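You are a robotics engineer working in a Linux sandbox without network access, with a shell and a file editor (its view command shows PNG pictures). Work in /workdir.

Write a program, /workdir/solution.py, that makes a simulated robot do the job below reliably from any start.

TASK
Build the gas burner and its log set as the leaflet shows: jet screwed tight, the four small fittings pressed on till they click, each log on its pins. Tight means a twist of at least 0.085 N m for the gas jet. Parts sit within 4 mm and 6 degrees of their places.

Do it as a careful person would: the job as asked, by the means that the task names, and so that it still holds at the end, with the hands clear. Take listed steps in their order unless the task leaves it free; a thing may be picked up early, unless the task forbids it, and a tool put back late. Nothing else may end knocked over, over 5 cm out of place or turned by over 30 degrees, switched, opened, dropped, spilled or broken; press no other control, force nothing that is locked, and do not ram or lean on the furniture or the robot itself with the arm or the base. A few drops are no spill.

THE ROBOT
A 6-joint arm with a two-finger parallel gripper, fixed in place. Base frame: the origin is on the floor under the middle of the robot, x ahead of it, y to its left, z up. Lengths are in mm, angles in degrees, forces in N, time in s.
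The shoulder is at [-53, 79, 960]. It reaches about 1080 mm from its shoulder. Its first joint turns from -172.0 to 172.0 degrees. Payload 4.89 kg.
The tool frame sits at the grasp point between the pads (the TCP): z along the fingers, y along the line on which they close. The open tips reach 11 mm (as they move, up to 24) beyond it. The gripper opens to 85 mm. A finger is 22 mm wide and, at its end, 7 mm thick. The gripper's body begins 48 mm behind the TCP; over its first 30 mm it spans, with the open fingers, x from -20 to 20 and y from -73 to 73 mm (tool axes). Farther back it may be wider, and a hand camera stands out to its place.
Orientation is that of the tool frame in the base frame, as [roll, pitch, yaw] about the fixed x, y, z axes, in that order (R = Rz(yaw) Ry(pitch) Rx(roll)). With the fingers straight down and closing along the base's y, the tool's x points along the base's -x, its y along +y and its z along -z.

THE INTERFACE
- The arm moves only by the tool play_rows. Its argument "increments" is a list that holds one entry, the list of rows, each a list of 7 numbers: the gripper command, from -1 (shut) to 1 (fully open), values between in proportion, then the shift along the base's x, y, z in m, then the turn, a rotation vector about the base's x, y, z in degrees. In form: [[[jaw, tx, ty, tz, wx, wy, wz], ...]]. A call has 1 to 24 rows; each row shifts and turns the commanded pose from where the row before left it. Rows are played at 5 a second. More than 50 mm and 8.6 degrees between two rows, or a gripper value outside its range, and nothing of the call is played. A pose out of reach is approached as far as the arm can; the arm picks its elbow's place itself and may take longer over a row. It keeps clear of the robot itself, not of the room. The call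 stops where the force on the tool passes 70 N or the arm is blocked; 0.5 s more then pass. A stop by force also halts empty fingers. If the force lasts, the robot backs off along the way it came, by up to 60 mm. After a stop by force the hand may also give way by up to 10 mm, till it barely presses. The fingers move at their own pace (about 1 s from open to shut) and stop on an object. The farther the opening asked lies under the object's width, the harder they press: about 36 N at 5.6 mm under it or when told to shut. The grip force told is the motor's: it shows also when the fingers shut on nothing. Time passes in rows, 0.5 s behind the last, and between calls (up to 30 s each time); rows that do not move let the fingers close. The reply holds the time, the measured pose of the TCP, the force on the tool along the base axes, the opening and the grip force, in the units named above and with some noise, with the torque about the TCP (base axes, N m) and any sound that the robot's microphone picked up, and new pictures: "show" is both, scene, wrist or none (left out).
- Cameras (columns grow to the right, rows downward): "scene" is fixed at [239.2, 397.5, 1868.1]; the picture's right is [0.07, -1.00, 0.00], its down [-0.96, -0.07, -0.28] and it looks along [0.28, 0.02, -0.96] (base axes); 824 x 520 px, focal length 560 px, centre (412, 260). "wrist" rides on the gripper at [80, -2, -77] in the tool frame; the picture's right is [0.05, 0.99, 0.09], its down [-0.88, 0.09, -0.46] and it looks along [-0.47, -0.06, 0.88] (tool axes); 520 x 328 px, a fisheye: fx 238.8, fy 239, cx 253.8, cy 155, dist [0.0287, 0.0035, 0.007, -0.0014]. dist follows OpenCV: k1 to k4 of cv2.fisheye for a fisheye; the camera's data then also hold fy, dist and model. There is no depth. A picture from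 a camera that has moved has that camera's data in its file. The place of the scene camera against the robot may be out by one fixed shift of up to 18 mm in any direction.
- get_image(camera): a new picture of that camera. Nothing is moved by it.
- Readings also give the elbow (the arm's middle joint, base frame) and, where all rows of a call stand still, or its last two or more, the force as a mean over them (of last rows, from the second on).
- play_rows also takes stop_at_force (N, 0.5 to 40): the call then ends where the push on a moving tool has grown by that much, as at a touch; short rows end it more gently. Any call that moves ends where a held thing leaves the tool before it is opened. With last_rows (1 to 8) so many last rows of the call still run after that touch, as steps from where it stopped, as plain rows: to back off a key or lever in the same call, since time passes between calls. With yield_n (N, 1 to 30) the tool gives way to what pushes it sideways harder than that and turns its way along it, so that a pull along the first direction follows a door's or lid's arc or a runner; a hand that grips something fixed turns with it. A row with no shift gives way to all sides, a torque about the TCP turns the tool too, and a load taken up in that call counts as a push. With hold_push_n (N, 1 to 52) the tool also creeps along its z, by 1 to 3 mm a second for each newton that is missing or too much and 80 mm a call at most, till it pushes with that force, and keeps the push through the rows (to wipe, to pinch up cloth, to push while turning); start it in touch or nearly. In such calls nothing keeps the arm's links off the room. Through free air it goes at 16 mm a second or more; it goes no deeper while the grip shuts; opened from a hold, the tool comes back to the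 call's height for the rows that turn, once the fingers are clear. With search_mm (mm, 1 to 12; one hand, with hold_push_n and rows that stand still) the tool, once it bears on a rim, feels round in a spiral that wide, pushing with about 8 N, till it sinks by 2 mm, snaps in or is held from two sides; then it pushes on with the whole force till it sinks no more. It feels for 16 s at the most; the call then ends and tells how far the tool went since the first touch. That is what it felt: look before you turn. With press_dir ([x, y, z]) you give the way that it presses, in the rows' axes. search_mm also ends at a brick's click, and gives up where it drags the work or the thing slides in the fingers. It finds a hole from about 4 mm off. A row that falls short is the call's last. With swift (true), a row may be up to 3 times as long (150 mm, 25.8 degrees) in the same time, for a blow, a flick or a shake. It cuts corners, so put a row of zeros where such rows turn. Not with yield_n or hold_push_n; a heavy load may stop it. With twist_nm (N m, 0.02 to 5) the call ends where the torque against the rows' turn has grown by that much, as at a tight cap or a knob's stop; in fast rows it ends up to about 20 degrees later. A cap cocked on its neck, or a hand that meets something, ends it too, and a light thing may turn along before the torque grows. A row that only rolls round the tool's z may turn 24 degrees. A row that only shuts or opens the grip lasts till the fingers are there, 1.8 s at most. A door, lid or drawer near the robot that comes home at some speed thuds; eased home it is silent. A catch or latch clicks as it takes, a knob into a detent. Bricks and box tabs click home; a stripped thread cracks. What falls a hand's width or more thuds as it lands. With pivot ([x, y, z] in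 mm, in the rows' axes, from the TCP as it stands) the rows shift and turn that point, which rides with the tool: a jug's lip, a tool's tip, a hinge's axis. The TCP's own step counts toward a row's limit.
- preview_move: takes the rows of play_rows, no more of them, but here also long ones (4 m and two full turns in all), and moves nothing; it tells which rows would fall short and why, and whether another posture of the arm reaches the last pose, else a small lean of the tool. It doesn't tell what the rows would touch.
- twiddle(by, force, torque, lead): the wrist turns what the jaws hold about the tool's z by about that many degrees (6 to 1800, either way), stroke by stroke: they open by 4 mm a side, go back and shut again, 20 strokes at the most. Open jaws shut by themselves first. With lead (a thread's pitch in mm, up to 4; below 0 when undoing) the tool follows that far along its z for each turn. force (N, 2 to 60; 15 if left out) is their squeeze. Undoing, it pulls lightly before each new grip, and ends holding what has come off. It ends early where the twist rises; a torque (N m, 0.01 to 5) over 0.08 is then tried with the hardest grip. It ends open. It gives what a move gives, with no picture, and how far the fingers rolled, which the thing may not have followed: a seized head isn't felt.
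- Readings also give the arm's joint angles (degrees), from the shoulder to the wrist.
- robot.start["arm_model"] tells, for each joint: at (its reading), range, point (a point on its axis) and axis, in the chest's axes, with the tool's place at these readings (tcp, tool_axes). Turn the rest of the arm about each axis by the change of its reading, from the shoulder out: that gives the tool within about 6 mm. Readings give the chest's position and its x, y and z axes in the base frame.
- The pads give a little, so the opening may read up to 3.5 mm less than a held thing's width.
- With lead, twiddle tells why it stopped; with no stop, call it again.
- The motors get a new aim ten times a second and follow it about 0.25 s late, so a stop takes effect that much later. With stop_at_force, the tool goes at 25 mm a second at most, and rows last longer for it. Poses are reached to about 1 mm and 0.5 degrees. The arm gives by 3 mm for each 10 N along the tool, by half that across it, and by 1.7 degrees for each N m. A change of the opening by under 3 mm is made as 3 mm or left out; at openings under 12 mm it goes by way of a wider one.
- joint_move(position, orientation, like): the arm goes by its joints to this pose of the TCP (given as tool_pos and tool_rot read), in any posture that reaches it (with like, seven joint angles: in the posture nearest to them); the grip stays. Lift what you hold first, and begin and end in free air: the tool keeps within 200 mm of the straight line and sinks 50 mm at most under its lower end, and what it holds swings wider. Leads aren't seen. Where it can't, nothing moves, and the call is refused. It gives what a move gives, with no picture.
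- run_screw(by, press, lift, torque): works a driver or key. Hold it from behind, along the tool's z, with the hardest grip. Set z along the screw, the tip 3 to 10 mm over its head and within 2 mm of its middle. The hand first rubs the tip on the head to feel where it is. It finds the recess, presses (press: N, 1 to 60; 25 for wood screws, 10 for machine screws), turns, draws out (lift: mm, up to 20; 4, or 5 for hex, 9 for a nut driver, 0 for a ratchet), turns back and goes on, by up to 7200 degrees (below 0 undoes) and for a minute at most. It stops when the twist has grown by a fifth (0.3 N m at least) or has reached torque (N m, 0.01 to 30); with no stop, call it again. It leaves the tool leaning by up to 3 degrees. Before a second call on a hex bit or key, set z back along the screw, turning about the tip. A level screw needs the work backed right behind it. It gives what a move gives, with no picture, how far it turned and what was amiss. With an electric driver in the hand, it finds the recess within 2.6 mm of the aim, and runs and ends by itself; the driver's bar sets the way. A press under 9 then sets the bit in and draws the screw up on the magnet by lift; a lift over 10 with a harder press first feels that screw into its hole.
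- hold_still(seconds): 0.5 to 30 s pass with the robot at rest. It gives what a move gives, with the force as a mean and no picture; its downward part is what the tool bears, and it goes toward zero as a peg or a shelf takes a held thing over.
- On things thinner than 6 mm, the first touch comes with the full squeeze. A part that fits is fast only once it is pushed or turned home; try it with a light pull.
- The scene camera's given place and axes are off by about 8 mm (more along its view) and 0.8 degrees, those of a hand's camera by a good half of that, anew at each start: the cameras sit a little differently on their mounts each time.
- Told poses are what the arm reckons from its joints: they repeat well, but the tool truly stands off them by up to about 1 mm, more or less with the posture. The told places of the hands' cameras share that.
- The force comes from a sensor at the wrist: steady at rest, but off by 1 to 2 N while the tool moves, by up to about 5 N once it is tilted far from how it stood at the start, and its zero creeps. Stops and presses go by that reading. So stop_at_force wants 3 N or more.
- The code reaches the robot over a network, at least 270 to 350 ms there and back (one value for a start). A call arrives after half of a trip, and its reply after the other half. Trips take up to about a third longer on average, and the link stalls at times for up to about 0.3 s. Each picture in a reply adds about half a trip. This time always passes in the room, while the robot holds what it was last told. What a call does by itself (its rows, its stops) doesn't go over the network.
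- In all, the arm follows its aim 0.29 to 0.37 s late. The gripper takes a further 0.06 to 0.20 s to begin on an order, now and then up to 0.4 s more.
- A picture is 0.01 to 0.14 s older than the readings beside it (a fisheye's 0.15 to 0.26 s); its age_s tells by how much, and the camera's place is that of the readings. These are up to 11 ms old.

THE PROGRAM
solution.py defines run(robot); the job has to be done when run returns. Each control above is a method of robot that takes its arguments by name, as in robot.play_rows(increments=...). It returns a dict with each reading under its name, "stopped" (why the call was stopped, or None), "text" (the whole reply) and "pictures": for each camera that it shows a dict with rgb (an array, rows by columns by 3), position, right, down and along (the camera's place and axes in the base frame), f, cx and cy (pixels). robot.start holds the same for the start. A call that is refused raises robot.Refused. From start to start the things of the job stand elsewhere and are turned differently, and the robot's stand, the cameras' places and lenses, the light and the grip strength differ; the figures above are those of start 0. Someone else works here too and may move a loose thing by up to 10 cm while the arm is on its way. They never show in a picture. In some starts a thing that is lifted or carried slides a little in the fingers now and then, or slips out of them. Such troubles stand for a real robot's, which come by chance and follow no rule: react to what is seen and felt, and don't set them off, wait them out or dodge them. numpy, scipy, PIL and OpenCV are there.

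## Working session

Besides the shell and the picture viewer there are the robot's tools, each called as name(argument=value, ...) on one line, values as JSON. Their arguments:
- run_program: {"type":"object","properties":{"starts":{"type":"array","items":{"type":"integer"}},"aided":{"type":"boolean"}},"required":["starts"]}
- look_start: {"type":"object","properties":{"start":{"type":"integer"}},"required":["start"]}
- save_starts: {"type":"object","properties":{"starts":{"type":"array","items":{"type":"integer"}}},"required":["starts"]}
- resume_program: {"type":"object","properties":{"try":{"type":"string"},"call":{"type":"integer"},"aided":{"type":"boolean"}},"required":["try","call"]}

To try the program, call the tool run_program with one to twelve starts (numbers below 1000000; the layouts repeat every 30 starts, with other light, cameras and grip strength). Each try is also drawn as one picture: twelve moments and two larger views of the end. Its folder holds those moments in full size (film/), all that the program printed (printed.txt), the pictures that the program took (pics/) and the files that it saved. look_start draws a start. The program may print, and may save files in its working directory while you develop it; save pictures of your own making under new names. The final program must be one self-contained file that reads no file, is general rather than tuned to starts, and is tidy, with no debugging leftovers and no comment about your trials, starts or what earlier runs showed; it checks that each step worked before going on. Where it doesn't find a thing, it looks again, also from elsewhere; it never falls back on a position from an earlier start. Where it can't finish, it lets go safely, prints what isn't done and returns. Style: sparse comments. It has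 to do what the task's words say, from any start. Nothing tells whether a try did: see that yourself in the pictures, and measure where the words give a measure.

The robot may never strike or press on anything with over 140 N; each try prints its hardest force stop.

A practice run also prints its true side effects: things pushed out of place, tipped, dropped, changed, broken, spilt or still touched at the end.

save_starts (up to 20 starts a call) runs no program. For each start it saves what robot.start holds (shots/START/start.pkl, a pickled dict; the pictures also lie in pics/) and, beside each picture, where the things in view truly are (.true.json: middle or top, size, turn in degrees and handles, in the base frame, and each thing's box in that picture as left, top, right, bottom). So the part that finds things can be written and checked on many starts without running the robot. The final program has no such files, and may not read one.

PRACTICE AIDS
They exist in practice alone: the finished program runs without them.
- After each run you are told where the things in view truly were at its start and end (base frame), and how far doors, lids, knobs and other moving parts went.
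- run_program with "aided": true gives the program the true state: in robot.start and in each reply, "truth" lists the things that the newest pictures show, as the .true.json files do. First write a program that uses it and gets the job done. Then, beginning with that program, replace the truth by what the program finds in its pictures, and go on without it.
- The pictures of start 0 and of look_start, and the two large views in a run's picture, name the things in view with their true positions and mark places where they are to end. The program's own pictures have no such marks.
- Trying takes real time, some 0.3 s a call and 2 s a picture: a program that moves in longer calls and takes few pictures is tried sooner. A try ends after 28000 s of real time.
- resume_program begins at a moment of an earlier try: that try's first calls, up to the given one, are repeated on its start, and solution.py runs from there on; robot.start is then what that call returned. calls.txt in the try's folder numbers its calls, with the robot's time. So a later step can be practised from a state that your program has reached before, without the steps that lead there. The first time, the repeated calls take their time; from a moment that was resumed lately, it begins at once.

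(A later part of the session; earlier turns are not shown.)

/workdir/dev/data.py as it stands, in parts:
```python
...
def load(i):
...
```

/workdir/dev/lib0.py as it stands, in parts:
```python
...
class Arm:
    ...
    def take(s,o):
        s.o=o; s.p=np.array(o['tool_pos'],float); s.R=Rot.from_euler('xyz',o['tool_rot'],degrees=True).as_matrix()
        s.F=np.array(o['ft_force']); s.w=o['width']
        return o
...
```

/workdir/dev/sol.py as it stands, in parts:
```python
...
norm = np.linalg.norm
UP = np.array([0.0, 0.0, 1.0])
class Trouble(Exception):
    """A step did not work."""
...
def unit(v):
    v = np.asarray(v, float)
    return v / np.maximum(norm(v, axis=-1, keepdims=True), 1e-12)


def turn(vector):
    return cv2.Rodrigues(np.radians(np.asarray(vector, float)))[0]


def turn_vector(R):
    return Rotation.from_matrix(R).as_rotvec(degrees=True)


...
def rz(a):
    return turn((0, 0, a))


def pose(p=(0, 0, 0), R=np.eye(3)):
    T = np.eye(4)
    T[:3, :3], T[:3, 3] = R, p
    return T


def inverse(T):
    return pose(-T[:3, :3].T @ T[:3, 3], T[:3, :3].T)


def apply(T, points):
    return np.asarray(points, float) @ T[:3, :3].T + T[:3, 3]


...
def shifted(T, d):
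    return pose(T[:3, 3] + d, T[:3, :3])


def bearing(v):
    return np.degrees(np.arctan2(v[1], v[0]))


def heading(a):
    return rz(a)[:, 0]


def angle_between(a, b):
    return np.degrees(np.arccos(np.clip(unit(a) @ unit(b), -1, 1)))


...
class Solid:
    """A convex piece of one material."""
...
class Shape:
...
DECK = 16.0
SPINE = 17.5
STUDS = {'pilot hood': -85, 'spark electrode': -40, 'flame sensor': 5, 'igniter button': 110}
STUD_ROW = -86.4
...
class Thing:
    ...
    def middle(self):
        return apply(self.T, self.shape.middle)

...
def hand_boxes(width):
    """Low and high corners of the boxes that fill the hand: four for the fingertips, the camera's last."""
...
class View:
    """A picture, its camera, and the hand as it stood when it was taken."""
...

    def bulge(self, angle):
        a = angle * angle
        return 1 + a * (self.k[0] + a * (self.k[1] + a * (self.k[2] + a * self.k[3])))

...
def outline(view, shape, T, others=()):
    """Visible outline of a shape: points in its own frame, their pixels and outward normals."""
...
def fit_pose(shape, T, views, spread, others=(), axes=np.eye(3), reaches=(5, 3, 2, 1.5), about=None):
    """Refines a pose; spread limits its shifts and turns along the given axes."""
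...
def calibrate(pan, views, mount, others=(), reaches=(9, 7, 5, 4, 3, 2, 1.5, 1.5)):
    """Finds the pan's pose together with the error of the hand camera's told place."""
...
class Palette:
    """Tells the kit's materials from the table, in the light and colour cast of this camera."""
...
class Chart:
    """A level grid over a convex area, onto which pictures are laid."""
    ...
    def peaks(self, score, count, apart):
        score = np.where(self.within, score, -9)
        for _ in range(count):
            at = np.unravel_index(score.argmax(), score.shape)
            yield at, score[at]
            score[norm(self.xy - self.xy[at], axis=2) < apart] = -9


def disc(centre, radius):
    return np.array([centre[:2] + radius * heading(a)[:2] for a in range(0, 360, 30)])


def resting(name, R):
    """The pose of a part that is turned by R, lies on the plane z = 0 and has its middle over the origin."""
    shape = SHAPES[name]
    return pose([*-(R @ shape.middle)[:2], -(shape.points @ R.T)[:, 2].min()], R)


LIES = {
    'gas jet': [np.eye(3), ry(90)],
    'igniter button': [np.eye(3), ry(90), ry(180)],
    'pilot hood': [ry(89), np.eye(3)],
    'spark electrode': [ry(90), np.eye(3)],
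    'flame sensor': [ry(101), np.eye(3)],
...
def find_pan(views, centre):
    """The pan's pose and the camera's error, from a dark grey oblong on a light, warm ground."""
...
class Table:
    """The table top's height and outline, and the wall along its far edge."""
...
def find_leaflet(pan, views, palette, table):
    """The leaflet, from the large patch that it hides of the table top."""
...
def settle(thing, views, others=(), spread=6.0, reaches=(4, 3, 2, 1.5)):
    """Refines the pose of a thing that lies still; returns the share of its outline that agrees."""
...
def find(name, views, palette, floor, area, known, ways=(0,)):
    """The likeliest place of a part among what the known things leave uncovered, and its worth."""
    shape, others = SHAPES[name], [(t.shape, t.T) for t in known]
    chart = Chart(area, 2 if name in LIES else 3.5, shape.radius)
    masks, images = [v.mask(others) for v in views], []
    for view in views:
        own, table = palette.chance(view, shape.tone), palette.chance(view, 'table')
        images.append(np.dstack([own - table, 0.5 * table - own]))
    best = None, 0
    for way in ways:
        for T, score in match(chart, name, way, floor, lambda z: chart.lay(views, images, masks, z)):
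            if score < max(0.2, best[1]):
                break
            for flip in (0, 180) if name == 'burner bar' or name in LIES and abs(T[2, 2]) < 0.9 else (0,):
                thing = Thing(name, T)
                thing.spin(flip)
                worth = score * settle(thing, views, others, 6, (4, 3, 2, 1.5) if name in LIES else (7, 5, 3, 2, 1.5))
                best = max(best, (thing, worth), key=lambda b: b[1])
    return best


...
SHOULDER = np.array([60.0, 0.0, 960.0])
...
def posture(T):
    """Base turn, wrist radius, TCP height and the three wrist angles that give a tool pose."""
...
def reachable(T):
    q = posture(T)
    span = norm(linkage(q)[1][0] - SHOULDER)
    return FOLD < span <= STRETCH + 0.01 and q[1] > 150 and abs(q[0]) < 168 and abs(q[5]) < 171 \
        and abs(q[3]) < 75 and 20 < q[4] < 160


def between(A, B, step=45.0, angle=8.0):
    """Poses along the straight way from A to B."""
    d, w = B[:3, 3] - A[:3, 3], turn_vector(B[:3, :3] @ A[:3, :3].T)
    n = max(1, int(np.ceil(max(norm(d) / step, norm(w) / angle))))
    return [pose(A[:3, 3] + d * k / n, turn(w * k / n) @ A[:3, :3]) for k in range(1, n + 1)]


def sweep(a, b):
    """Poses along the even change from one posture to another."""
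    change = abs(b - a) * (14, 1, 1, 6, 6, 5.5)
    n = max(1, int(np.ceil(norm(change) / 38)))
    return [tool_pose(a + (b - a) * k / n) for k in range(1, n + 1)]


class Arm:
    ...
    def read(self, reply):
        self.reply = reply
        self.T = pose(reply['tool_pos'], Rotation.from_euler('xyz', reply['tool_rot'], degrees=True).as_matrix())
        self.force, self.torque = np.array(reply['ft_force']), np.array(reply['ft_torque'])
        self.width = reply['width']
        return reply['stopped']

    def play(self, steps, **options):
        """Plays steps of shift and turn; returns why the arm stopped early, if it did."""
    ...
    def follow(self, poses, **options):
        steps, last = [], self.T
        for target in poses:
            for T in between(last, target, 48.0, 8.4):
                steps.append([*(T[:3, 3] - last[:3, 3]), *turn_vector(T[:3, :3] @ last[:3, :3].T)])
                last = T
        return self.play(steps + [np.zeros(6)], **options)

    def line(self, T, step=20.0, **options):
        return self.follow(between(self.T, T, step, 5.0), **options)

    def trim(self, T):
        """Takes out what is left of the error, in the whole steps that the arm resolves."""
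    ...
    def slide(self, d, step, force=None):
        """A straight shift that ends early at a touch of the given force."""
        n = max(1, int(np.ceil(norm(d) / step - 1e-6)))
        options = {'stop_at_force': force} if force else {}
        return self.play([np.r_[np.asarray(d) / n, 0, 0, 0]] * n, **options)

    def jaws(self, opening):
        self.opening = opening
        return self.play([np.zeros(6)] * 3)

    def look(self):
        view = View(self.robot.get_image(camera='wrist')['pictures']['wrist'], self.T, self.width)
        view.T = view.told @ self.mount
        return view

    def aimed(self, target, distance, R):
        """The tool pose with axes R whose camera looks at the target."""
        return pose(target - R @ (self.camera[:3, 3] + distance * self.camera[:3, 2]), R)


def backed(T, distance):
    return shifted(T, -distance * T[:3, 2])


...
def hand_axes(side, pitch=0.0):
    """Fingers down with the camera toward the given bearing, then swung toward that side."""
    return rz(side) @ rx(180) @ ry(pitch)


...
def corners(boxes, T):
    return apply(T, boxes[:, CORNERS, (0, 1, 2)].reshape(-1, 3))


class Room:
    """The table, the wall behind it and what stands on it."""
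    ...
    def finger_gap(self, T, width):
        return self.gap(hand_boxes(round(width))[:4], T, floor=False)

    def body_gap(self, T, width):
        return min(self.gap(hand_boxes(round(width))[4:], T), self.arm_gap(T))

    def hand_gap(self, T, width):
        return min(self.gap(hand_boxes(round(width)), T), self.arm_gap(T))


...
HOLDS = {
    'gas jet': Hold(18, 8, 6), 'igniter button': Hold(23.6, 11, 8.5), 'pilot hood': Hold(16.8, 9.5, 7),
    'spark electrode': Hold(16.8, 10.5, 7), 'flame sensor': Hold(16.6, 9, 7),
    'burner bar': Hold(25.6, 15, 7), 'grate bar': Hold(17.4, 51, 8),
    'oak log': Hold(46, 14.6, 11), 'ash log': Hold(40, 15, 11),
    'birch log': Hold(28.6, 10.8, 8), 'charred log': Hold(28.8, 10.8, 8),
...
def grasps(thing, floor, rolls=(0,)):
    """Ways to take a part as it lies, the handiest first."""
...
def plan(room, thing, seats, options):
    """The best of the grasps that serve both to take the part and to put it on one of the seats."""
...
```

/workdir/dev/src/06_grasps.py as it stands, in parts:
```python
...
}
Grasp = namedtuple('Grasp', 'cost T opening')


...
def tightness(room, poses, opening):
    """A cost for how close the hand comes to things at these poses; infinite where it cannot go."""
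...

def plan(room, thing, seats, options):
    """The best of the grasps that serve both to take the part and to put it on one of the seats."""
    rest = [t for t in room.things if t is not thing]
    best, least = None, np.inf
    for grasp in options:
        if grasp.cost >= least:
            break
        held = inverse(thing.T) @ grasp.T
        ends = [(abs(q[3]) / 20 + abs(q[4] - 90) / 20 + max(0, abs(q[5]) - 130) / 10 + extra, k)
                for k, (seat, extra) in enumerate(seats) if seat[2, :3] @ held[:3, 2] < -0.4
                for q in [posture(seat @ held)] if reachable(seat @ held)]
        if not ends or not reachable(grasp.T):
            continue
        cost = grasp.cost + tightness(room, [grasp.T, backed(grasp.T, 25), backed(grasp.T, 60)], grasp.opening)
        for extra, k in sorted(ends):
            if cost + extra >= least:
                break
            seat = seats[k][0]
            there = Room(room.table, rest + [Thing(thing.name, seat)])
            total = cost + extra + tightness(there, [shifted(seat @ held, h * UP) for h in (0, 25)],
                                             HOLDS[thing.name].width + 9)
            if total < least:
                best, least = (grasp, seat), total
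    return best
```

```bash
cd /workdir; cat > dev/src/07_bench.py <<'E'
# ---------------------------------------------------------------- moving about and looking

SEARCH_ORDER = ['oak log', 'ash log', 'burner bar', 'grate bar', 'grate bar', 'birch log', 'birch log', 'charred log',
                'igniter button', 'flame sensor', 'pilot hood', 'spark electrode', 'gas jet']
SURE = 0.35


class Bench:
    """What the robot knows of the table, and how it moves over it."""

    def __init__(self, robot):
        self.robot, self.arm = robot, Arm(robot)
        self.things, self.mounted = [], []
        self.pan = self.table = self.palette = None
        self.load = self.held = None

    def room(self, *without):
        return Room(self.table, [t for t in self.things if t is not self.load and t not in without])

    def scenery(self, *without):
        return [(t.shape, self.arm.T @ self.held if t is self.load else t.T) for t in self.things if t not in without]

    def gap(self, T):
        room = self.room()
        gap = room.hand_gap(T, self.arm.width)
        return min(gap, room.gap(self.load.shape.boxes, T @ self.held)) if self.load else gap

    def overhang(self, T):
        """How far the fingers and their load reach below the TCP."""
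        points = corners(hand_boxes(round(self.arm.width))[:4], T)
        if self.load:
            points = np.vstack([points, apply(T @ self.held, self.load.shape.points)])
        return T[2, 3] - points[:, 2].min()

    def route(self, goal):
        a, b = posture(self.arm.T), posture(goal)
        ends = [min(self.gap(T), 8) - 1.5 for T in (self.arm.T, goal)]
        if norm(goal[:3, 3] - self.arm.T[:3, 3]) < 70 and abs(a - b)[3:].max() < 25:
            path = between(self.arm.T, goal, 15, 4)
            if all(self.gap(T) > min(ends) for T in path):
                return path
        for height, radius in sorted(itertools.product((90, 120, 155, 200, 250, 310), (999, 600, 480, 380)),
                                     key=lambda v: v[0] - v[1] / 3):
            over = [np.r_[q[:2], max(q[2], self.table.height + height + self.overhang(T)), q[3:]]
                    for q, T in ((a, self.arm.T), (b, goal))]
            inner = [np.r_[q[0], min(q[1], radius), q[2:]] for q in over]
            legs = [sweep(p, q) for p, q in zip([a, over[0], *inner, over[1]], [over[0], *inner, over[1], b])]
            needs = ends[0], ends[0], 18, ends[1], ends[1]
            if all(self.gap(T) > needs[k] for k in (2, 1, 3, 0, 4) for T in legs[k]):
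                return sum(legs, [])
        raise Trouble('no free way for the arm')

    def go(self, goal):
        stop = self.arm.follow(self.route(goal))
        if stop or norm(self.arm.T[:3, 3] - goal[:3, 3]) > 6:
            raise Trouble(f'the arm stopped on its way ({stop})')

    def view_of(self, target, distance, side=None, pitch=20):
        """Takes a picture of a point from the nearest free pose to the one asked."""
        side = bearing(self.arm.T[:3, 0]) if side is None else side
        changes = itertools.product(range(-165, 181, 15), range(-60, 21, 10), (0, 30, 60, 110))
        for veer, lean, more in sorted(changes, key=lambda c: abs(c[0]) / 3 + abs(c[1]) + c[2] / 2):
            T = self.arm.aimed(target, distance + more, hand_axes(side + veer, pitch + lean))
            if reachable(T) and T[2, 3] - self.overhang(T) > self.table.height + 45 and self.gap(T) > 22:
                self.go(T)
                return self.arm.look()
        raise Trouble('no free place to look from')

    def overview(self):
        """Pictures from along an arc high over the table."""
        scene = View(self.robot.start['pictures']['scene']).T
        centre = scene[:3, 3] + scene[:3, 2] * (SHOULDER[2] - 220 - scene[2, 3]) / scene[2, 2]
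        turns = bearing(centre - SHOULDER) + np.array([-60, -42, -24, -6, 12, 30, 48])
        views = []
        for b in turns if bearing(self.arm.T[:3, 3] - SHOULDER) < turns[3] else turns[::-1]:
            T = pose(SHOULDER + 620 * heading(b) + 80 * UP, hand_axes(b - 90))
            if self.table:
                self.go(T)
            else:
                self.arm.follow(sweep(posture(self.arm.T), posture(T)))
            views.append(self.arm.look())
        return views, centre

    def survey(self):
        views, centre = self.overview()
        T, self.arm.mount, agree = find_pan(views, centre)
        if agree < 0.5:
            raise Trouble('the burner pan is not to be seen')
        self.pan, self.palette = Thing('burner pan', T), Palette(T, views)
        self.table = Table(T, views, self.palette)
        self.things = [self.pan, find_leaflet(self.pan, views, self.palette, self.table)[0]]
        inward = bearing(SHOULDER - self.pan.middle())
        for x, y, distance, side, pitch in ((-70, -20, 215, -120, 25), (70, -20, 215, -60, -5), (0, 0, 280, -20, 25),
                                            (-60, -40, 235, 20, -15), (80, -30, 215, 70, 25), (0, -20, 235, 130, 5)):
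            views.append(self.view_of(apply(T, (x, y, DECK)), distance, inward + side, pitch))
        for reaches in (9, 7, 5, 4, 3, 2), (2, 1.5, 1.5):
            self.pan.T, self.arm.mount, agree = calibrate(self.pan.T, views, self.arm.mount, (), reaches)
        note('pan', self.pan.T[:3, 3], agree, 'mount', self.arm.mount[:3, 3], turn_vector(self.arm.mount[:3, :3]))  #DBG
        views = [v.again(self.arm.mount) for v in views]
        self.palette = Palette(self.pan.T, views)
        self.table = Table(self.pan.T, views, self.palette)
        self.things[1] = find_leaflet(self.pan, views, self.palette, self.table)[0]
        for name in SEARCH_ORDER + ['wooden rest']:
            thing, worth = find(name, views, self.palette, self.table.height, self.table.area, self.things)
            note(name, worth, thing and off(thing))  #DBG
            if worth > SURE or thing and name == 'wooden rest':
                self.things.append(thing)

    def spot(self, thing, views, area):
        """Looks for a loose part in the pictures; tells whether it is there."""
        known = [t for t in self.things if t is not thing and t.name != 'wooden rest']
        ways = range(len(LIES.get(thing.name, [0])))
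        found, worth = find(thing.name, views, self.palette, self.table.height, area, known, ways)
        note('spot', thing.name, worth, found and off(found))  #DBG
        if worth > SURE:
            thing.T = found.T
        return worth > SURE

    def locate(self, thing):
        """Finds a loose part from close by, wherever it has got to."""
        for _ in range(4):
            place = thing.middle()
            view = self.view_of(place, 160 + 0.5 * thing.shape.radius)
            if not self.spot(thing, [view], disc(place, 40)):
                side = bearing(self.arm.T[:3, 0])
                views = [view] + [self.view_of(place, 300, side + veer) for veer in (0, 90)]
                if not self.spot(thing, views, disc(place, 200)) \
                        and not self.spot(thing, self.overview()[0], self.table.area):
                    break
            elif norm(thing.middle() - place) < 25:
                return view
        raise Trouble(f'the {thing.name} is not to be seen')

    def assembly(self):
        """The pan and what is mounted on it, as one shape."""
        return Shape(*[Solid(s.tone, apply(inverse(self.pan.T) @ t.T, s.points))
                       for t in [self.pan] + self.mounted for s in t.shape.solids])

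    def register(self, views):
        """Fits the pan and what is on it to fresh pictures."""
        others = self.scenery(self.pan, *self.mounted)
        T, agree = fit_pose(self.assembly(), self.pan.T, views, (2, 2, 0.6, 0.02, 0.02, 0.6), others,
                            reaches=(4, 3, 2, 1.5))
        change = T @ inverse(self.pan.T)
        note('register', T[:3, 3] - self.pan.T[:3, 3], turn_vector(change[:3, :3]), agree)  #DBG
        for thing in [self.pan] + self.mounted:
            thing.T = change @ thing.T
        return agree


E
python3 - <<'E'
import re
p='/workdir/dev/src/03_vision.py'
s=open(p).read()
s=s.replace("""    def bulge(self, angle):""","""    def again(self, mount):
        \"\"\"The same picture, with a better value for the camera's error.\"\"\"
        self.T, self.covers = self.told @ mount, {}
        return self

    def bulge(self, angle):""")
open(p,'w').write(s)
p='/workdir/dev/src/05_arm.py'
s=open(p).read()
s=s.replace("""        view = View(self.robot.get_image(camera='wrist')['pictures']['wrist'], self.T, self.width)
        view.T = view.told @ self.mount
        return view
""","""        picture = self.robot.get_image(camera='wrist')['pictures']['wrist']
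        return View(picture, self.T, self.width).again(self.mount)
""")
open(p,'w').write(s)
E
cat > dev/dbg.py <<'E'


# ---------------------------------------------------------------- development only
import pickle, base64, time, zlib
np.set_printoptions(precision=2, suppress=True, linewidth=200)
DBG = dict(truth={}, calls=0, t=0, n=0, log=[], t0=time.process_time())


def note(*a):
    print(f"[{DBG['calls']} {DBG['t']:.0f}s cpu{time.process_time() - DBG['t0']:.0f}]", *[f'{x:.2f}' if isinstance(x, (float, np.floating)) else x for x in a], flush=True)


def off(thing):
    ts = DBG['truth'].get(thing.name)
    if not ts:
        return str(thing.middle().round(1))
    t = min(ts, key=lambda t: norm(thing.middle() - t['centre']))
    return f"off {(thing.middle() - t['centre']).round(1)} yaw {t['yaw']} tilt {t['tilt']}"


class Spy:
    def __init__(self, robot):
        self._r, self.Refused, self.start = robot, robot.Refused, robot.start
        self._eat(robot.start)

    def _eat(self, r):
        fresh = {}
        for t in r.get('truth', []):
            if 'centre' in t:
                fresh.setdefault(t['name'], []).append(t)
        for n, ts in fresh.items():
            old = [o for o in DBG['truth'].get(n, []) if n in ('birch log', 'grate bar') and all(norm(np.array(o['centre']) - t['centre']) > 20 for t in ts)]
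            DBG['truth'][n] = ts + old[:1]
        DBG['t'] = r.get('time_s', DBG['t'])

    def __getattr__(self, name):
        def call(**k):
            r = getattr(self._r, name)(**k)
            DBG['calls'] += 1
            self._eat(r)
            extra = {x: r[x] for x in r if x not in ('stopped', 'text', 'time_s', 'tool_pos', 'tool_rot', 'ft_force', 'ft_torque', 'width', 'gripper_force', 'joint angles', 'elbow', 'pictures', 'truth', 'chest position', 'chest axes')}
            if name != 'get_image' and (r.get('stopped') or extra or name != 'play_rows'):
                note('   >', name, r.get('stopped'), extra, r['ft_force'], r['width'])
            DBG['log'].append((DBG['calls'], name, k, {x: r[x] for x in r if x != 'pictures'}))
            return r
        return call


def draw(view, items, name, fx=2, crop=None):
    im = cv2.resize(view.rgb[:, :, ::-1], None, fx=fx, fy=fx, interpolation=cv2.INTER_CUBIC)
    for k, (shape, T) in enumerate(items):
        _, uv, _, _ = outline(view, shape, T, [i for j, i in enumerate(items) if j != k])
        for u in (uv + 0.5) * fx - 0.5:
            cv2.circle(im, (int(round(u[0] * 4)), int(round(u[1] * 4))), 2, ((0, 0, 255), (0, 255, 0), (255, 0, 255))[min(k, 2)], -1, cv2.LINE_AA, 2)
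    cv2.imwrite(f"d{DBG['calls']:04d}_{name.replace(' ', '_')}.jpg", im, [cv2.IMWRITE_JPEG_QUALITY, 92])


def snapshot(job, tag=''):
    ix = lambda t: None if t is None else job.things.index(t)
    s = dict(things=[(t.name, t.T) for t in job.things], mounted=[ix(t) for t in job.mounted], load=ix(job.load), held=job.held,
             mount=job.arm.mount, opening=job.arm.opening, camera=job.arm.camera, table=job.table.__dict__, palette=job.palette.__dict__, calls=DBG['calls'],
             truth=DBG['truth'], tool=job.arm.T, width=job.arm.width, scene={k: v for k, v in job.robot.start['pictures']['scene'].items() if k != 'rgb'})
    pickle.dump(s, open(f"s{DBG['calls']:04d}.pkl", 'wb'))
    pickle.dump(DBG['log'], open('log.pkl', 'wb'))
    note('snapshot', tag)


def restore(job, s):
    job.things = [Thing(n, T) for n, T in s['things']]
    job.pan, job.mounted = job.things[0], [job.things[i] for i in s['mounted']]
    job.load, job.held = None if s['load'] is None else job.things[s['load']], s['held']
    job.arm.mount, job.arm.opening, job.arm.camera = s['mount'], s['opening'], s['camera']
    job.table, job.palette = Table.__new__(Table), Palette.__new__(Palette)
    job.table.__dict__, job.palette.__dict__ = s['table'], s['palette']
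    job.robot.start.setdefault('pictures', {})['scene'] = dict(s['scene'], rgb=np.zeros((8, 8, 3), np.uint8))
    DBG['calls'], DBG['truth'] = s['calls'], s['truth']
E
cat > dev/build.sh <<'E'
#!/bin/bash
# usage: build.sh [tail.py [state.pkl]] ; build.sh final
cd /workdir
if [ "$1" = final ]; then cat dev/src/*.py | grep -v '#DBG$' > solution.py; exit; fi
cat dev/src/*.py dev/dbg.py > dev/sol.py
cp dev/sol.py solution.py
if [ -n "$2" ]; then python3 -c "import base64,zlib;print('STATE = pickle.loads(zlib.decompress(base64.b64decode(%r)))'%base64.b64encode(zlib.compress(open('$2','rb').read())))" >> solution.py; else echo "STATE = None" >> solution.py; fi
[ -n "$1" ] && cat $1 >> solution.py
python3 -m py_compile solution.py
E
cat > dev/e1.py <<'E'


def run(robot):
    job = Bench(Spy(robot))
    job.survey()
    snapshot(job)
    jet = [t for t in job.things if t.name == 'gas jet'][0]
    v = job.locate(jet)
    draw(v, job.scenery(), 'locate')
    snapshot(job)
E
dev/build.sh dev/e1.py
```

```text
(no output)
```

run_program(starts=[0], aided=true)

```text
start 0: the program ran to its end; ended at 104 s after 37 calls; force stops 0; side effects: none; picture: runs/013_start0/film.png
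truly, at the start (base frame, mm): burner bar middle [358.0, 583.0, 753.0], turned 38.0 degrees; grate bar middle [644.0, 172.0, 777.0], turned -55.0 degrees; grate bar middle [684.0, 84.0, 777.0], turned 147.0 degrees; oak log middle [347.0, 880.0, 763.0], turned 57.0 degrees; ash log middle [300.0, 670.0, 763.0], turned -119.0 degrees; birch log middle [758.0, 82.0, 750.0], turned -135.0 degrees; charred log middle [733.0, 479.0, 750.0], turned 140.0 degrees; birch log middle [863.0, 312.0, 750.0], turned -46.0 degrees; gas jet middle [510.0, 183.0, 748.0], turned 144.0 degrees; pilot hood middle [882.0, 36.0, 747.0], turned 69.0 degrees; spark electrode middle [790.0, 294.0, 747.0], turned -168.0 degrees; flame sensor middle [486.0, 270.0, 745.0], turned -173.0 degrees; igniter button middle [564.0, 219.0, 749.0], turned -146.0 degrees; wooden rest middle [341.0, 561.0, 742.0], turned -49.0 degrees; burner pan middle [541.0, 431.0, 763.0], turned -52.0 degrees
truly, at the end (base frame, mm): burner bar middle [358.0, 583.0, 753.0], turned 38.0 degrees; grate bar middle [644.0, 172.0, 777.0], turned -55.0 degrees; grate bar middle [684.0, 84.0, 777.0], turned 147.0 degrees; oak log middle [347.0, 880.0, 763.0], turned 57.0 degrees; ash log middle [300.0, 670.0, 763.0], turned -119.0 degrees; birch log middle [758.0, 82.0, 750.0], turned -135.0 degrees; charred log middle [733.0, 479.0, 750.0], turned 140.0 degrees; birch log middle [863.0, 312.0, 750.0], turned -46.0 degrees; gas jet middle [602.0, 188.0, 748.0], turned 140.0 degrees; pilot hood middle [882.0, 36.0, 747.0], turned 69.0 degrees; spark electrode middle [790.0, 294.0, 747.0], turned -168.0 degrees; flame sensor middle [486.0, 270.0, 745.0], turned -173.0 degrees; igniter button middle [564.0, 219.0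, 749.0], turned -146.0 degrees; burner pan middle [541.0, 431.0, 763.0], turned -52.0 degrees
out the tool's z of": [160.0, -180.0]} [1.6, 1.5, -1.6] 85.10
[23 54s cpu4]    > play_rows None {'mean force': [-0.25, -0.51, 0.99], "joints allow a turn about the tool's z of": [200.0, -140.0]} [0.0, -0.4, 1.0] 85.10
[25 59s cpu4]    > play_rows None {'mean force': [0.71, -0.58, -0.48], "joints allow a turn about the tool's z of": [250.0, -100.0]} [0.4, -0.4, -0.7] 85.10
[27 63s cpu4]    > play_rows None {'mean force': [0.29, -0.45, 0.13], "joints allow a turn about the tool's z of": [310.0, -30.0]} [0.3, -0.4, 0.0] 85.10
[28 63s cpu5] pan [540.89 431.36 738.25] 0.84 mount [ 1.63  3.69 -2.45] [-0.48  0.08 -0.14]
[28 63s cpu8] oak log 0.84 off [-0.4 -0.6 -0.1] yaw 57.0 tilt 0
[28 63s cpu9] ash log 0.85 off [-0.5  0.4 -0.1] yaw -119.0 tilt 0
[28 63s cpu12] burner bar 0.68 off [-0.8 -0.   0.1] yaw 38.0 tilt 0
[28 63s cpu13] grate bar 1.06 off [-0.1 -0.5  0. ] yaw -55.0 tilt 0
[28 63s cpu13] grate bar 0.98 off [ 0.3  0.  -0. ] yaw 147.0 tilt 0
[28 63s cpu14] birch log 0.98 off [ 0.9 -0.3  0.4] yaw -135.0 tilt 0
[28 63s cpu15] birch log 0.87 off [-0.1 -0.1  0.4] yaw -46.0 tilt 0
[28 63s cpu16] charred log 1.21 off [-0.3 -0.   0.4] yaw 140.0 tilt 0
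[28 63s cpu16] igniter button 1.20 off [-0.5 -0.1 -0.1] yaw -146.0 tilt 0
[28 63s cpu18] flame sensor 1.18 off [-0.9 -0.2  0. ] yaw -173.0 tilt 101
[28 63s cpu19] pilot hood 1.09 off [ 0.8 -0.1 -0.2] yaw 69.0 tilt 89
[28 63s cpu20] spark electrode 1.00 off [-0.2 -0.5 -0.4] yaw -168.0 tilt 90
[28 63s cpu21] gas jet 1.14 off [ 0.3  0.5 -0.2] yaw 144.0 tilt 0
[28 63s cpu22] wooden rest 0.39 off [-0.5  0.9  0.3] yaw -49.0 tilt 0
[28 63s cpu22] snapshot 
[29 85s cpu22]    > play_rows None {"joints allow a turn about the tool's z of": [340.0, -10.0]} [-0.1, -1.1, 1.7] 85.10
[30 85s cpu22] spot gas jet 0 None
[31 89s cpu22]    > play_rows None {'mean force': [-0.45, -1.31, 1.21], "joints allow a turn about the tool's z of": [340.0, -10.0]} [-0.3, -1.2, 0.9] 85.10
[33 95s cpu22]    > play_rows None {"joints allow a turn about the tool's z of": [190.0, -150.0]} [-0.6, -1.0, 1.0] 85.10
[34 100s cpu22]    > play_rows None {'mean force': [-0.5, -0.44, 1.37], "joints allow a turn about the tool's z of": [80.0, -260.0]} [-0.4, -0.6, 1.5] 85.10
[35 100s cpu22] spot gas jet 0.45 off [-0.7 -0.2 -0.2] yaw 140.0 tilt 0
[36 104s cpu22]    > play_rows None {"joints allow a turn about the tool's z of": [80.0, -260.0]} [-0.3, -0.3, 1.2] 85.10
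[37 104s cpu23] spot gas jet 1.00 off [-0.8 -0.2 -0.2] yaw 140.0 tilt 0
[37 104s cpu23] snapshot
```

```bash
cd /workdir; cat > dev/src/08_hands.py <<'E'
# ---------------------------------------------------------------- handling

# A part's place in the pan's frame, and how far above it the part is clear of its pins.
Place = namedtuple('Place', 'name x y z yaw entry')
PLACES = [
    Place('gas jet', -122, SPINE, 22.2, None, 8),
    Place('burner bar', 0, SPINE, 28, 0, 14),
    *[Place(name, x, STUD_ROW, 20.2, None, 10) for name, x in STUDS.items()],
    *[Place('grate bar', x, SPINE, DECK, 90, 14) for x in (-80, 80)],
    Place('ash log', 0, SPINE - 45, 71, 0, 22.5),
    Place('oak log', 0, SPINE + 45, 71, 0, 22.5),
    Place('birch log', -79, SPINE, 105.2, 115, 15),
    Place('birch log', 79, SPINE, 105.2, 65, 15),
    Place('charred log', 0, SPINE, 105.2, 90, 15),
]


class Hands(Bench):
    def grip(self, thing, grasp):
        """Takes hold of a part if it is still where it was seen."""
        arm, held, before = self.arm, inverse(grasp.T) @ thing.T, thing.middle()
        arm.jaws(grasp.opening)
        self.go(backed(grasp.T, 35))
        view = arm.look()
        agree = settle(thing, [view], self.scenery(thing), 2)
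        note('last look', agree, thing.middle() - before, off(thing))  #DBG
        draw(view, [(thing.shape, thing.T)], 'last')  #DBG
        if agree < 0.35 or norm(thing.middle() - before) > 4:
            return False
        T = shifted(grasp.T, thing.middle() - before)
        arm.trim(backed(T, 35))
        if not arm.slide(T[:3, 3] - arm.T[:3, 3], 5, 7):
            arm.trim(T)
            held = shifted(held, (T[:3, 3] - arm.T[:3, 3]) @ T[:3, :3] * (1, 0, 1))
            arm.jaws(0)
            note('gripped', arm.width, arm.force, arm.T[:3, 3] - T[:3, 3])  #DBG
            if -5 < arm.width - HOLDS[thing.name].width < 3:
                self.load, self.held = thing, held
                arm.slide(25 * UP, 8)
                note('lifted', arm.width, arm.force, arm.torque)  #DBG
                return True
            arm.jaws(grasp.opening)
        arm.line(backed(T, 40))
        return False

    def measure(self, view):
        """Fits the held part to a picture."""
        tool, thing = self.arm.T, self.load
        T, agree = fit_pose(thing.shape, tool @ self.held, [view], (1.5, 0.6, 1, 0.7, 2, 1), self.scenery(thing),
                            tool[:3, :3], (4, 3, 2, 1.5), apply(tool, (0, 0, 16)))
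        held = inverse(tool) @ T
        note('measure', apply(held, thing.shape.middle) - apply(self.held, thing.shape.middle), turn_vector(held[:3, :3] @ self.held[:3, :3].T), agree)  #DBG
        self.held = held
        return agree

    def seats(self, place):
        yaws = range(0, 360, 15) if place.yaw is None else [place.yaw + a for a in (0, 180)]
        return [self.pan.T @ pose(place[1:4], rz(a)) for a in yaws[:1 if place.name == 'burner bar' else None]]

    def nearest_seat(self, place):
        """The seat that asks the least turn of the held part."""
        R = (self.arm.T @ self.held)[:3, :3]
        if place.yaw is None:
            tilt = unit(np.cross(R[:, 2], UP)) * angle_between(R[:, 2], UP)
            return pose(apply(self.pan.T, place[1:4]), turn(tilt) @ R)
        return max(self.seats(place), key=lambda seat: seat[:3, 0] @ R[:, 0])

    def align(self, place, height):
        arm = self.arm
        for _ in range(3):
            view = arm.look()
            self.register([view])
            self.measure(view)
            draw(view, [(self.load.shape, arm.T @ self.held), (self.assembly(), self.pan.T)], 'align')  #DBG
            goal = shifted(self.nearest_seat(place), height * UP) @ inverse(self.held)
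            far = norm(goal[:3, 3] - arm.T[:3, 3])
            arm.trim(goal)
            note('aligned', far, arm.T[:3, 3] - goal[:3, 3], turn_vector(arm.T[:3, :3] @ goal[:3, :3].T))  #DBG
            if far < 1.5:
                break

    def height(self, place):
        """How far the held part is above its seat."""
        return (self.arm.T @ self.held)[2, 3] - self.pan.T[2, 3] - place.z


E
python3 - <<'E'
p='/workdir/dev/dbg.py'
s=open(p).read()
s=s.replace("'chest position', 'chest axes')}","'chest position', 'chest axes', 'mean force', \"joints allow a turn about the tool's z of\")}")
open(p,'w').write(s)
E
cat > dev/e1.py <<'E'


def run(robot):
    job = Hands(Spy(robot)); arm = job.arm
    restore(job, STATE)
    place = PLACES[0]
    jet = [t for t in job.things if t.name == 'gas jet'][0]
    grasp, seat = plan(job.room(), jet, [(s, 0) for s in job.seats(place)], [g for g in grasps(jet, job.table.height) if g.T[2, 2] < -0.999])
    note(posture(grasp.T), grasp.cost)
    assert job.grip(jet, grasp)
    job.go(shifted(seat, 14 * UP) @ inverse(job.held))
    job.align(place, 11)
    snapshot(job)
    for k in range(14):
        arm.play([[0, 0, -1, 0, 0, 0]] + [np.zeros(6)] * 2)
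        note(job.height(place), arm.force, arm.torque, arm.width)
        if arm.force[2] > 5: break
    draw(arm.look(), [], 'touch', 2)
    snapshot(job)
    for k in range(3):
        r = job.robot.twiddle(by=360, force=15, torque=0.12, lead=1.0)
        arm.read(r); arm.opening = arm.width
        note(r['text'], job.height(place))
        draw(arm.look(), [], 'tw', 2)
    snapshot(job)
E
dev/build.sh dev/e1.py runs/013_start0/s0037.pkl
```

```text
(no output)
```

resume_program(try="013_start0", call=37, aided=true)

```text
start 0: the program crashed; ended at 104 s after 0 calls; force stops 0; side effects: none; picture: runs/014_start0/film.png
truly, at the start (base frame, mm): burner bar middle [358.0, 583.0, 753.0], turned 38.0 degrees; grate bar middle [644.0, 172.0, 777.0], turned -55.0 degrees; grate bar middle [684.0, 84.0, 777.0], turned 147.0 degrees; oak log middle [347.0, 880.0, 763.0], turned 57.0 degrees; ash log middle [300.0, 670.0, 763.0], turned -119.0 degrees; birch log middle [758.0, 82.0, 750.0], turned -135.0 degrees; charred log middle [733.0, 479.0, 750.0], turned 140.0 degrees; birch log middle [863.0, 312.0, 750.0], turned -46.0 degrees; gas jet middle [510.0, 183.0, 748.0], turned 144.0 degrees; pilot hood middle [882.0, 36.0, 747.0], turned 69.0 degrees; spark electrode middle [790.0, 294.0, 747.0], turned -168.0 degrees; flame sensor middle [486.0, 270.0, 745.0], turned -173.0 degrees; igniter button middle [564.0, 219.0, 749.0], turned -146.0 degrees; wooden rest middle [341.0, 561.0, 742.0], turned -49.0 degrees; burner pan middle [541.0, 431.0, 763.0], turned -52.0 degrees
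truly, at the end (base frame, mm): burner bar middle [358.0, 583.0, 753.0], turned 38.0 degrees; grate bar middle [644.0, 172.0, 777.0], turned -55.0 degrees; grate bar middle [684.0, 84.0, 777.0], turned 147.0 degrees; oak log middle [347.0, 880.0, 763.0], turned 57.0 degrees; ash log middle [300.0, 670.0, 763.0], turned -119.0 degrees; birch log middle [758.0, 82.0, 750.0], turned -135.0 degrees; charred log middle [733.0, 479.0, 750.0], turned 140.0 degrees; birch log middle [863.0, 312.0, 750.0], turned -46.0 degrees; gas jet middle [602.0, 188.0, 748.0], turned 140.0 degrees; pilot hood middle [882.0, 36.0, 747.0], turned 69.0 degrees; spark electrode middle [790.0, 294.0, 747.0], turned -168.0 degrees; flame sensor middle [486.0, 270.0, 745.0], turned -173.0 degrees; igniter button middle [564.0, 219.0, 749.0], turned -146.0 degrees; burner pan middle [541.0, 431.0, 763.0], turned -52.0 degrees
Traceback (most recent call last):
  File "solution.py", line 1302, in run
    grasp, seat = plan(job.room(), jet, [(s, 0) for s in job.seats(place)], [g for g in grasps(jet, job.table.height) if g.T[2, 2] < -0.999])
    ^^^^^^^^^^^
TypeError: cannot unpack non-iterable NoneType object
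```

View /workdir/runs/013_start0/d0037_locate.jpg

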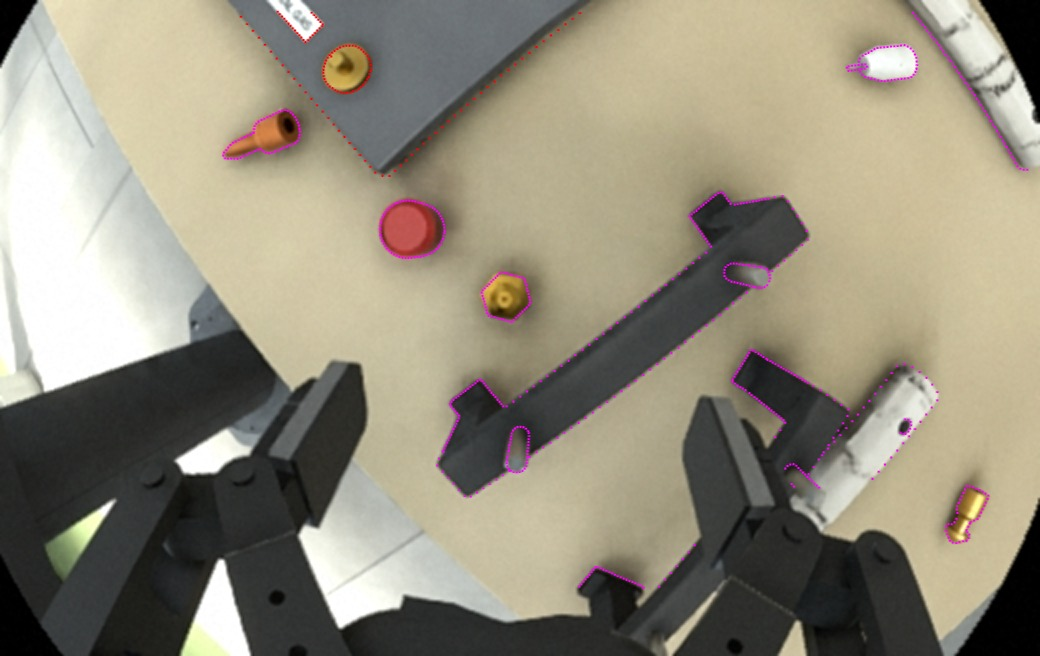

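```bash
cd /workdir; cat > dev/offl.py <<'E'
import sys; sys.path.insert(0,'dev')
from sol import *
import json,glob
class Fake:
    Refused=Exception
    def __init__(s,st):
        T=st['tool']; cam=T@st['camera']
        s.start=dict(tool_pos=T[:3,3],tool_rot=Rotation.from_matrix(T[:3,:3]).as_euler('xyz',degrees=True),ft_force=[0,0,0],ft_torque=[0,0,0],width=st['width'],stopped=None,
          pictures=dict(wrist=dict(rgb=np.zeros((8,8,3),np.uint8),position=cam[:3,3],right=cam[:3,0],down=cam[:3,1],along=cam[:3,2],f=239,cx=0,cy=0)))
def job_from(path,cls=None):
    st=pickle.load(open(path,'rb')); j=(cls or globals().get('Job',Hands))(Fake(st)); restore(j,st); return j
def named(j,n,k=0): return [t for t in j.things if t.name==n][k]
E
cat > dev/t.py <<'E'
from offl import *
j=job_from('runs/013_start0/s0037.pkl'); jet=named(j,'gas jet'); room=j.room()
for g in grasps(jet,j.table.height):
    if g.cost<2.6: print(round(g.cost,1),posture(g.T).round(),g.opening,reachable(g.T),round(room.body_gap(g.T,g.opening),1),round(room.finger_gap(g.T,g.opening),1))
E
python3 dev/t.py
```

```text
0.0 [  6. 457. 765.   0.  90. 144.] 32 True -10.9 5.4
0.0 [  6. 457. 765.   0.  90.  84.] 32 True -2.1 7.1
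0.0 [  6. 457. 765.   0.  90.  24.] 32 True -6.6 7.1
0.0 [  6. 457. 765.   0.  90. -36.] 32 True -10.9 5.4
0.0 [  6. 457. 765.   0.  90. -96.] 32 True -2.1 7.1
0.0 [   6.  457.  765.    0.   90. -156.] 32 True -6.6 7.1
1.0 [  1. 395. 766.  12.  80. 141.] 32 True -13.2 3.6
1.0 [  9. 525. 766. -13.  98. 149.] 32 True -11.7 3.9
1.0 [ -1. 452. 766.  -3.  75.  77.] 32 True -10.1 7.0
1.0 [ 13. 470. 766.  -0. 105.  91.] 32 True 6.4 7.1
1.0 [  3. 517. 766. -14.  85.  21.] 32 True -13.3 5.6
1.0 [  9. 406. 766.  13.  97.  27.] 32 True -1 7.1
1.0 [  9. 525. 766. -13.  98. -31.] 32 True -11.7 3.9
1.0 [  1. 395. 766.  12.  80. -39.] 32 True -13.2 3.6
1.0 [ 13. 470. 766.  -0. 105. -89.] 32 True 6.4 7.1
1.0 [  -1.  452.  766.   -3.   75. -103.] 32 True -10.1 7.0
1.0 [   9.  406.  766.   13.   97. -153.] 32 True -1 7.1
1.0 [   3.  517.  766.  -14.   85. -159.] 32 True -13.3 5.6
1.5 [  6. 457. 765.   0.  90. 144.] 26 True -11.3 4.1
1.5 [  6. 457. 765.   0.  90.  84.] 26 True -1.2 4.1
1.5 [  6. 457. 765.   0.  90.  24.] 26 True -5.5 4.1
1.5 [  6. 457. 765.   0.  90. -36.] 26 True -11.3 4.1
1.5 [  6. 457. 765.   0.  90. -96.] 26 True -1.2 4.1
1.5 [   6.  457.  765.    0.   90. -156.] 26 True -5.5 4.1
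1.7 [ -2. 361. 767.  19.  73. 139.] 32 True -14.7 3.1
1.7 [ 11. 568. 767. -22. 102. 152.] 32 True -10.9 4.0
1.7 [ -5. 453. 767.  -8.  66.  72.] 32 True -11.1 7.1
1.7 [ 16. 482. 767.  -2. 115.  96.] 32 True 8.9 7.1
1.7 [  2. 556. 767. -24.  82.  19.] 32 True -12.6 6.3
1.7 [ 11. 381. 767.  22. 102.  27.] 32 True 1.3 7.1
1.7 [ 11. 568. 767. -22. 102. -28.] 32 True -10.9 4.0
1.7 [ -2. 361. 767.  19.  73. -41.] 32 True -14.7 3.1
1.7 [ 16. 482. 767.  -2. 115. -84.] 32 True 8.9 7.1
1.7 [  -5.  453.  767.   -8.   66. -108.] 32 True -11.1 7.1
1.7 [  11.  381.  767.   22.  102. -153.] 32 True 1.3 7.1
1.7 [   2.  556.  767.  -24.   82. -161.] 32 True -12.6 6.3
2.3 [ -6. 330. 766.  26.  65. 139.] 32 True -10.3 2.9
2.3 [ 13. 612. 766. -32. 106. 156.] 32 True -11.7 4.4
2.3 [ -9. 459. 766. -14.  57.  66.] 32 True -10.5 7.1
2.3 [ 20. 496. 766.  -6. 125. 101.] 32 True 10.8 7.1
2.3 [  1. 598. 766. -33.  79.  16.] 32 True -9.6 5.9
2.3 [ 14. 360. 766.  31. 108.  27.] 32 True 5.2 7.1
2.3 [ 13. 612. 766. -32. 106. -24.] 32 True -11.7 4.4
2.3 [ -6. 330. 766.  26.  65. -41.] 32 True -10.3 2.9
2.3 [ 20. 496. 766.  -6. 125. -79.] 32 True 10.8 7.1
2.3 [  -9.  459.  766.  -14.   57. -114.] 32 True -10.5 7.1
2.3 [  14.  360.  766.   31.  108. -153.] 32 True 5.2 7.1
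2.3 [   1.  598.  766.  -33.   79. -164.] 32 True -9.6 5.9
2.5 [  1. 395. 766.  12.  80. 141.] 26 True -13.7 4.1
2.5 [  9. 525. 766. -13.  98. 149.] 26 True -11.8 4.1
2.5 [ -1. 452. 766.  -3.  75.  77.] 26 True -9.9 4.1
2.5 [ 13. 470. 766.  -0. 105.  91.] 26 True 7.6 4.1
2.5 [  3. 517. 766. -14.  85.  21.] 26 True -13.8 4.1
2.5 [  9. 406. 766.  13.  97.  27.] 26 True 0.9 4.1
2.5 [  9. 525. 766. -13.  98. -31.] 26 True -11.8 4.1
2.5 [  1. 395. 766.  12.  80. -39.] 26 True -13.7 4.1
2.5 [ 13. 470. 766.  -0. 105. -89.] 26 True 7.6 4.1
2.5 [  -1.  452.  766.   -3.   75. -103.] 26 True -9.9 4.1
2.5 [   9.  406.  766.   13.   97. -153.] 26 True 0.9 4.1
2.5 [   3.  517.  766.  -14.   85. -159.] 26 True -13.8 4.1
```

```bash
cd /workdir; python3 - <<'E'
p='/workdir/dev/src/06_grasps.py'
s=open(p).read()
s=s.replace("Grasp = namedtuple('Grasp', 'cost T opening')","Grasp = namedtuple('Grasp', 'cost T opening')\nPlan = namedtuple('Plan', 'cost grasp seat')")
i=s.index('def plan(')
s=s[:i]+'''def awkwardness(T):
    """A cost for setting a part down with the hand at this pose."""
    if T[2, 2] > -0.4 or not reachable(T):
        return np.inf
    q = posture(T)
    return abs(q[3]) / 20 + abs(q[4] - 90) / 20 + max(0, abs(q[5]) - 130) / 10 + 8 * max(0, -T[2, 0])


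def plan(room, thing, seats, options, limit=np.inf):
    """The best of the grasps that serve both to take the part and to put it on one of the seats."""
    rest = [t for t in room.things if t is not thing]
    best, ends = None, {}
    for grasp in options:
        if grasp.cost >= limit:
            break
        if not reachable(grasp.T):
            continue
        held, taking = inverse(thing.T) @ grasp.T, None
        for extra, k in sorted((grasp.cost + awkwardness(seat @ held), k) for k, seat in enumerate(seats)):
            if taking is None and extra < limit:
                taking = tightness(room, [backed(grasp.T, d) for d in (0, 20, 40)], grasp.opening)
            if extra + (taking or 0) >= limit:
                break
            there, T = Room(room.table, rest + [Thing(thing.name, seats[k])]), seats[k] @ held
            cost = extra + taking + tightness(there, [T, shifted(T, 25 * UP)], HOLDS[thing.name].width + 9)
            if cost < limit:
                best, limit = Plan(cost, grasp, seats[k]), cost
    return best


'''
s=s.replace("    best, ends = None, {}\n","    best = None\n")
open(p,'w').write(s)

p='/workdir/dev/src/08_hands.py'
s=open(p).read()
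s=s.replace('''    def measure(self, view):''','''    def release(self, margin=5):
        """Opens the fingers a little and draws the hand back."""
        arm, thing = self.arm, self.load
        thing.T = arm.T @ self.held
        arm.jaws(HOLDS[thing.name].width + 2 * margin)
        self.load = None
        arm.line(backed(arm.T, 40), 10)

    def put(self, T):
        """Sets the held part down on the table."""
        arm = self.arm
        self.go(shifted(T, 20 * UP) @ inverse(self.held))
        self.measure(arm.look())
        arm.trim(shifted(T, 6 * UP) @ inverse(self.held))
        arm.slide(-8 * UP, 1.5, 3)
        note('put', (arm.T @ self.held)[2, 3] - T[2, 3], arm.force)  #DBG
        self.release()

    def free_spots(self, thing):
        """Places on the table with room round them, the best first."""
        chart = Chart(self.table.area, 10, 20)
        free = np.uint8(chart.within)
        inset = cv2.distanceTransform(free, cv2.DIST_L2, 5) * chart.step
        for other in self.room(thing).things:
            outline = cv2.convexHull(np.int32((apply(other.T, other.shape.points)[:, :2] - chart.xy[0, 0]) / chart.step))
            cv2.fillConvexPoly(free, outline, 0)
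        free[~chart.within] = 1
        space = cv2.distanceTransform(free, cv2.DIST_L2, 5) * chart.step - 0.6 * thing.shape.radius
        score = 100 + np.minimum(space, 90) - 0.2 * np.maximum(abs(norm(chart.xy - SHOULDER[:2], axis=2) - 620), 100) \\
            - 0.03 * norm(chart.xy - thing.middle()[:2], axis=2)
        score[(inset < 0.6 * thing.shape.radius + 45) | (space < 20)] = 0
        return [np.r_[chart.xy[at], self.table.height] for at, worth in chart.peaks(score, 10, 70) if worth > 0]

    def ways(self, thing, place):
        options = grasps(thing, self.table.height)
        return [g for g in options if g.T[2, 2] < -0.999] if place.name == 'gas jet' else options

    def stages(self, thing, place):
        """Poses on the table from which the part can well be taken to its place."""
        lie = min(LIES.get(thing.name, [np.eye(3)]), key=lambda R: abs(R[2, 2] - thing.T[2, 2]))
        lie = resting(thing.name, lie if thing.name not in LIES else thing.T[:3, :3])
        options = self.ways(Thing(thing.name, shifted(lie, self.table.height * UP)), place)
        room, found = self.room(thing), []
        for spot, yaw in itertools.product(self.free_spots(thing), range(0, 360, 30)):
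            move = pose(spot, rz(yaw)) @ pose(-self.table.height * UP)
            there = Thing(thing.name, pose(spot, rz(yaw)) @ lie)
            if room.gap(thing.shape.boxes, there.T, False) > 12:
                onward = plan(Room(self.table, room.things + [there]), there, self.seats(place),
                              [g._replace(T=move @ g.T) for g in options], HANDY[thing.name in LIES])
                found += [there.T] * bool(onward)
            if len(found) > 7:
                break
        return found

    def fetch(self, thing, place):
        """Moves a part to where it is easier to take."""
        found = plan(self.room(), thing, self.stages(thing, place), grasps(thing, self.table.height, (0, 10, -10)))
        note('fetch', thing.name, found and (found.cost, posture(found.grasp.T).round(), found.seat[:3, 3]))  #DBG
        if not found:
            raise Trouble(f'the {thing.name} cannot be reached')
        if self.grip(thing, found.grasp):
            self.put(found.seat)

    def measure(self, view):''')
s=s.replace('''

class Hands(Bench):''','''HANDY = 6, 9


class Hands(Bench):''')
open(p,'w').write(s)
E
cat > dev/e1.py <<'E'


def run(robot):
    job = Hands(Spy(robot)); arm = job.arm
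    restore(job, STATE)
    place = PLACES[0]
    jet = [t for t in job.things if t.name == 'gas jet'][0]
    job.fetch(jet, place)
    job.locate(jet)
    _, grasp, seat = plan(job.room(), jet, job.seats(place), job.ways(jet, place))
    note(posture(grasp.T), grasp.cost)
    assert job.grip(jet, grasp)
    job.go(shifted(seat, 14 * UP) @ inverse(job.held))
    job.align(place, 11)
    snapshot(job)
    for k in range(14):
        arm.play([[0, 0, -1, 0, 0, 0]] + [np.zeros(6)] * 2)
        note(job.height(place), arm.force, arm.torque, arm.width)
        if arm.force[2] > 5: break
    draw(arm.look(), [], 'touch', 2)
    snapshot(job)
    for k in range(3):
        r = job.robot.twiddle(by=360, force=15, torque=0.12, lead=1.0)
        arm.read(r); arm.opening = arm.width
        note(r['text'], job.height(place))
        draw(arm.look(), [], 'tw', 2)
    snapshot(job)
E
dev/build.sh dev/e1.py runs/013_start0/s0037.pkl
cat > dev/t.py <<'E'
from offl import *
j=job_from('runs/013_start0/s0037.pkl'); jet=named(j,'gas jet'); room=j.room()
print(j.free_spots(jet)); note()
print(len(j.stages(jet,PLACES[0]))); note()
E
python3 dev/t.py
```

```text
[array([720.89, -88.64, 738.25]), array([ 770.89, -138.64,  738.25]), array([790.89, -58.64, 738.25]), array([150.89, 661.36, 738.25]), array([110.89, 721.36, 738.25]), array([860.89, -78.64, 738.25]), array([150.89, 781.36, 738.25]), array([ 70.89, 781.36, 738.25]), array([780.89, 211.36, 738.25]), array([910.89, 141.36, 738.25])]
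[37 0s cpu0]
8
[37 0s cpu6]
```

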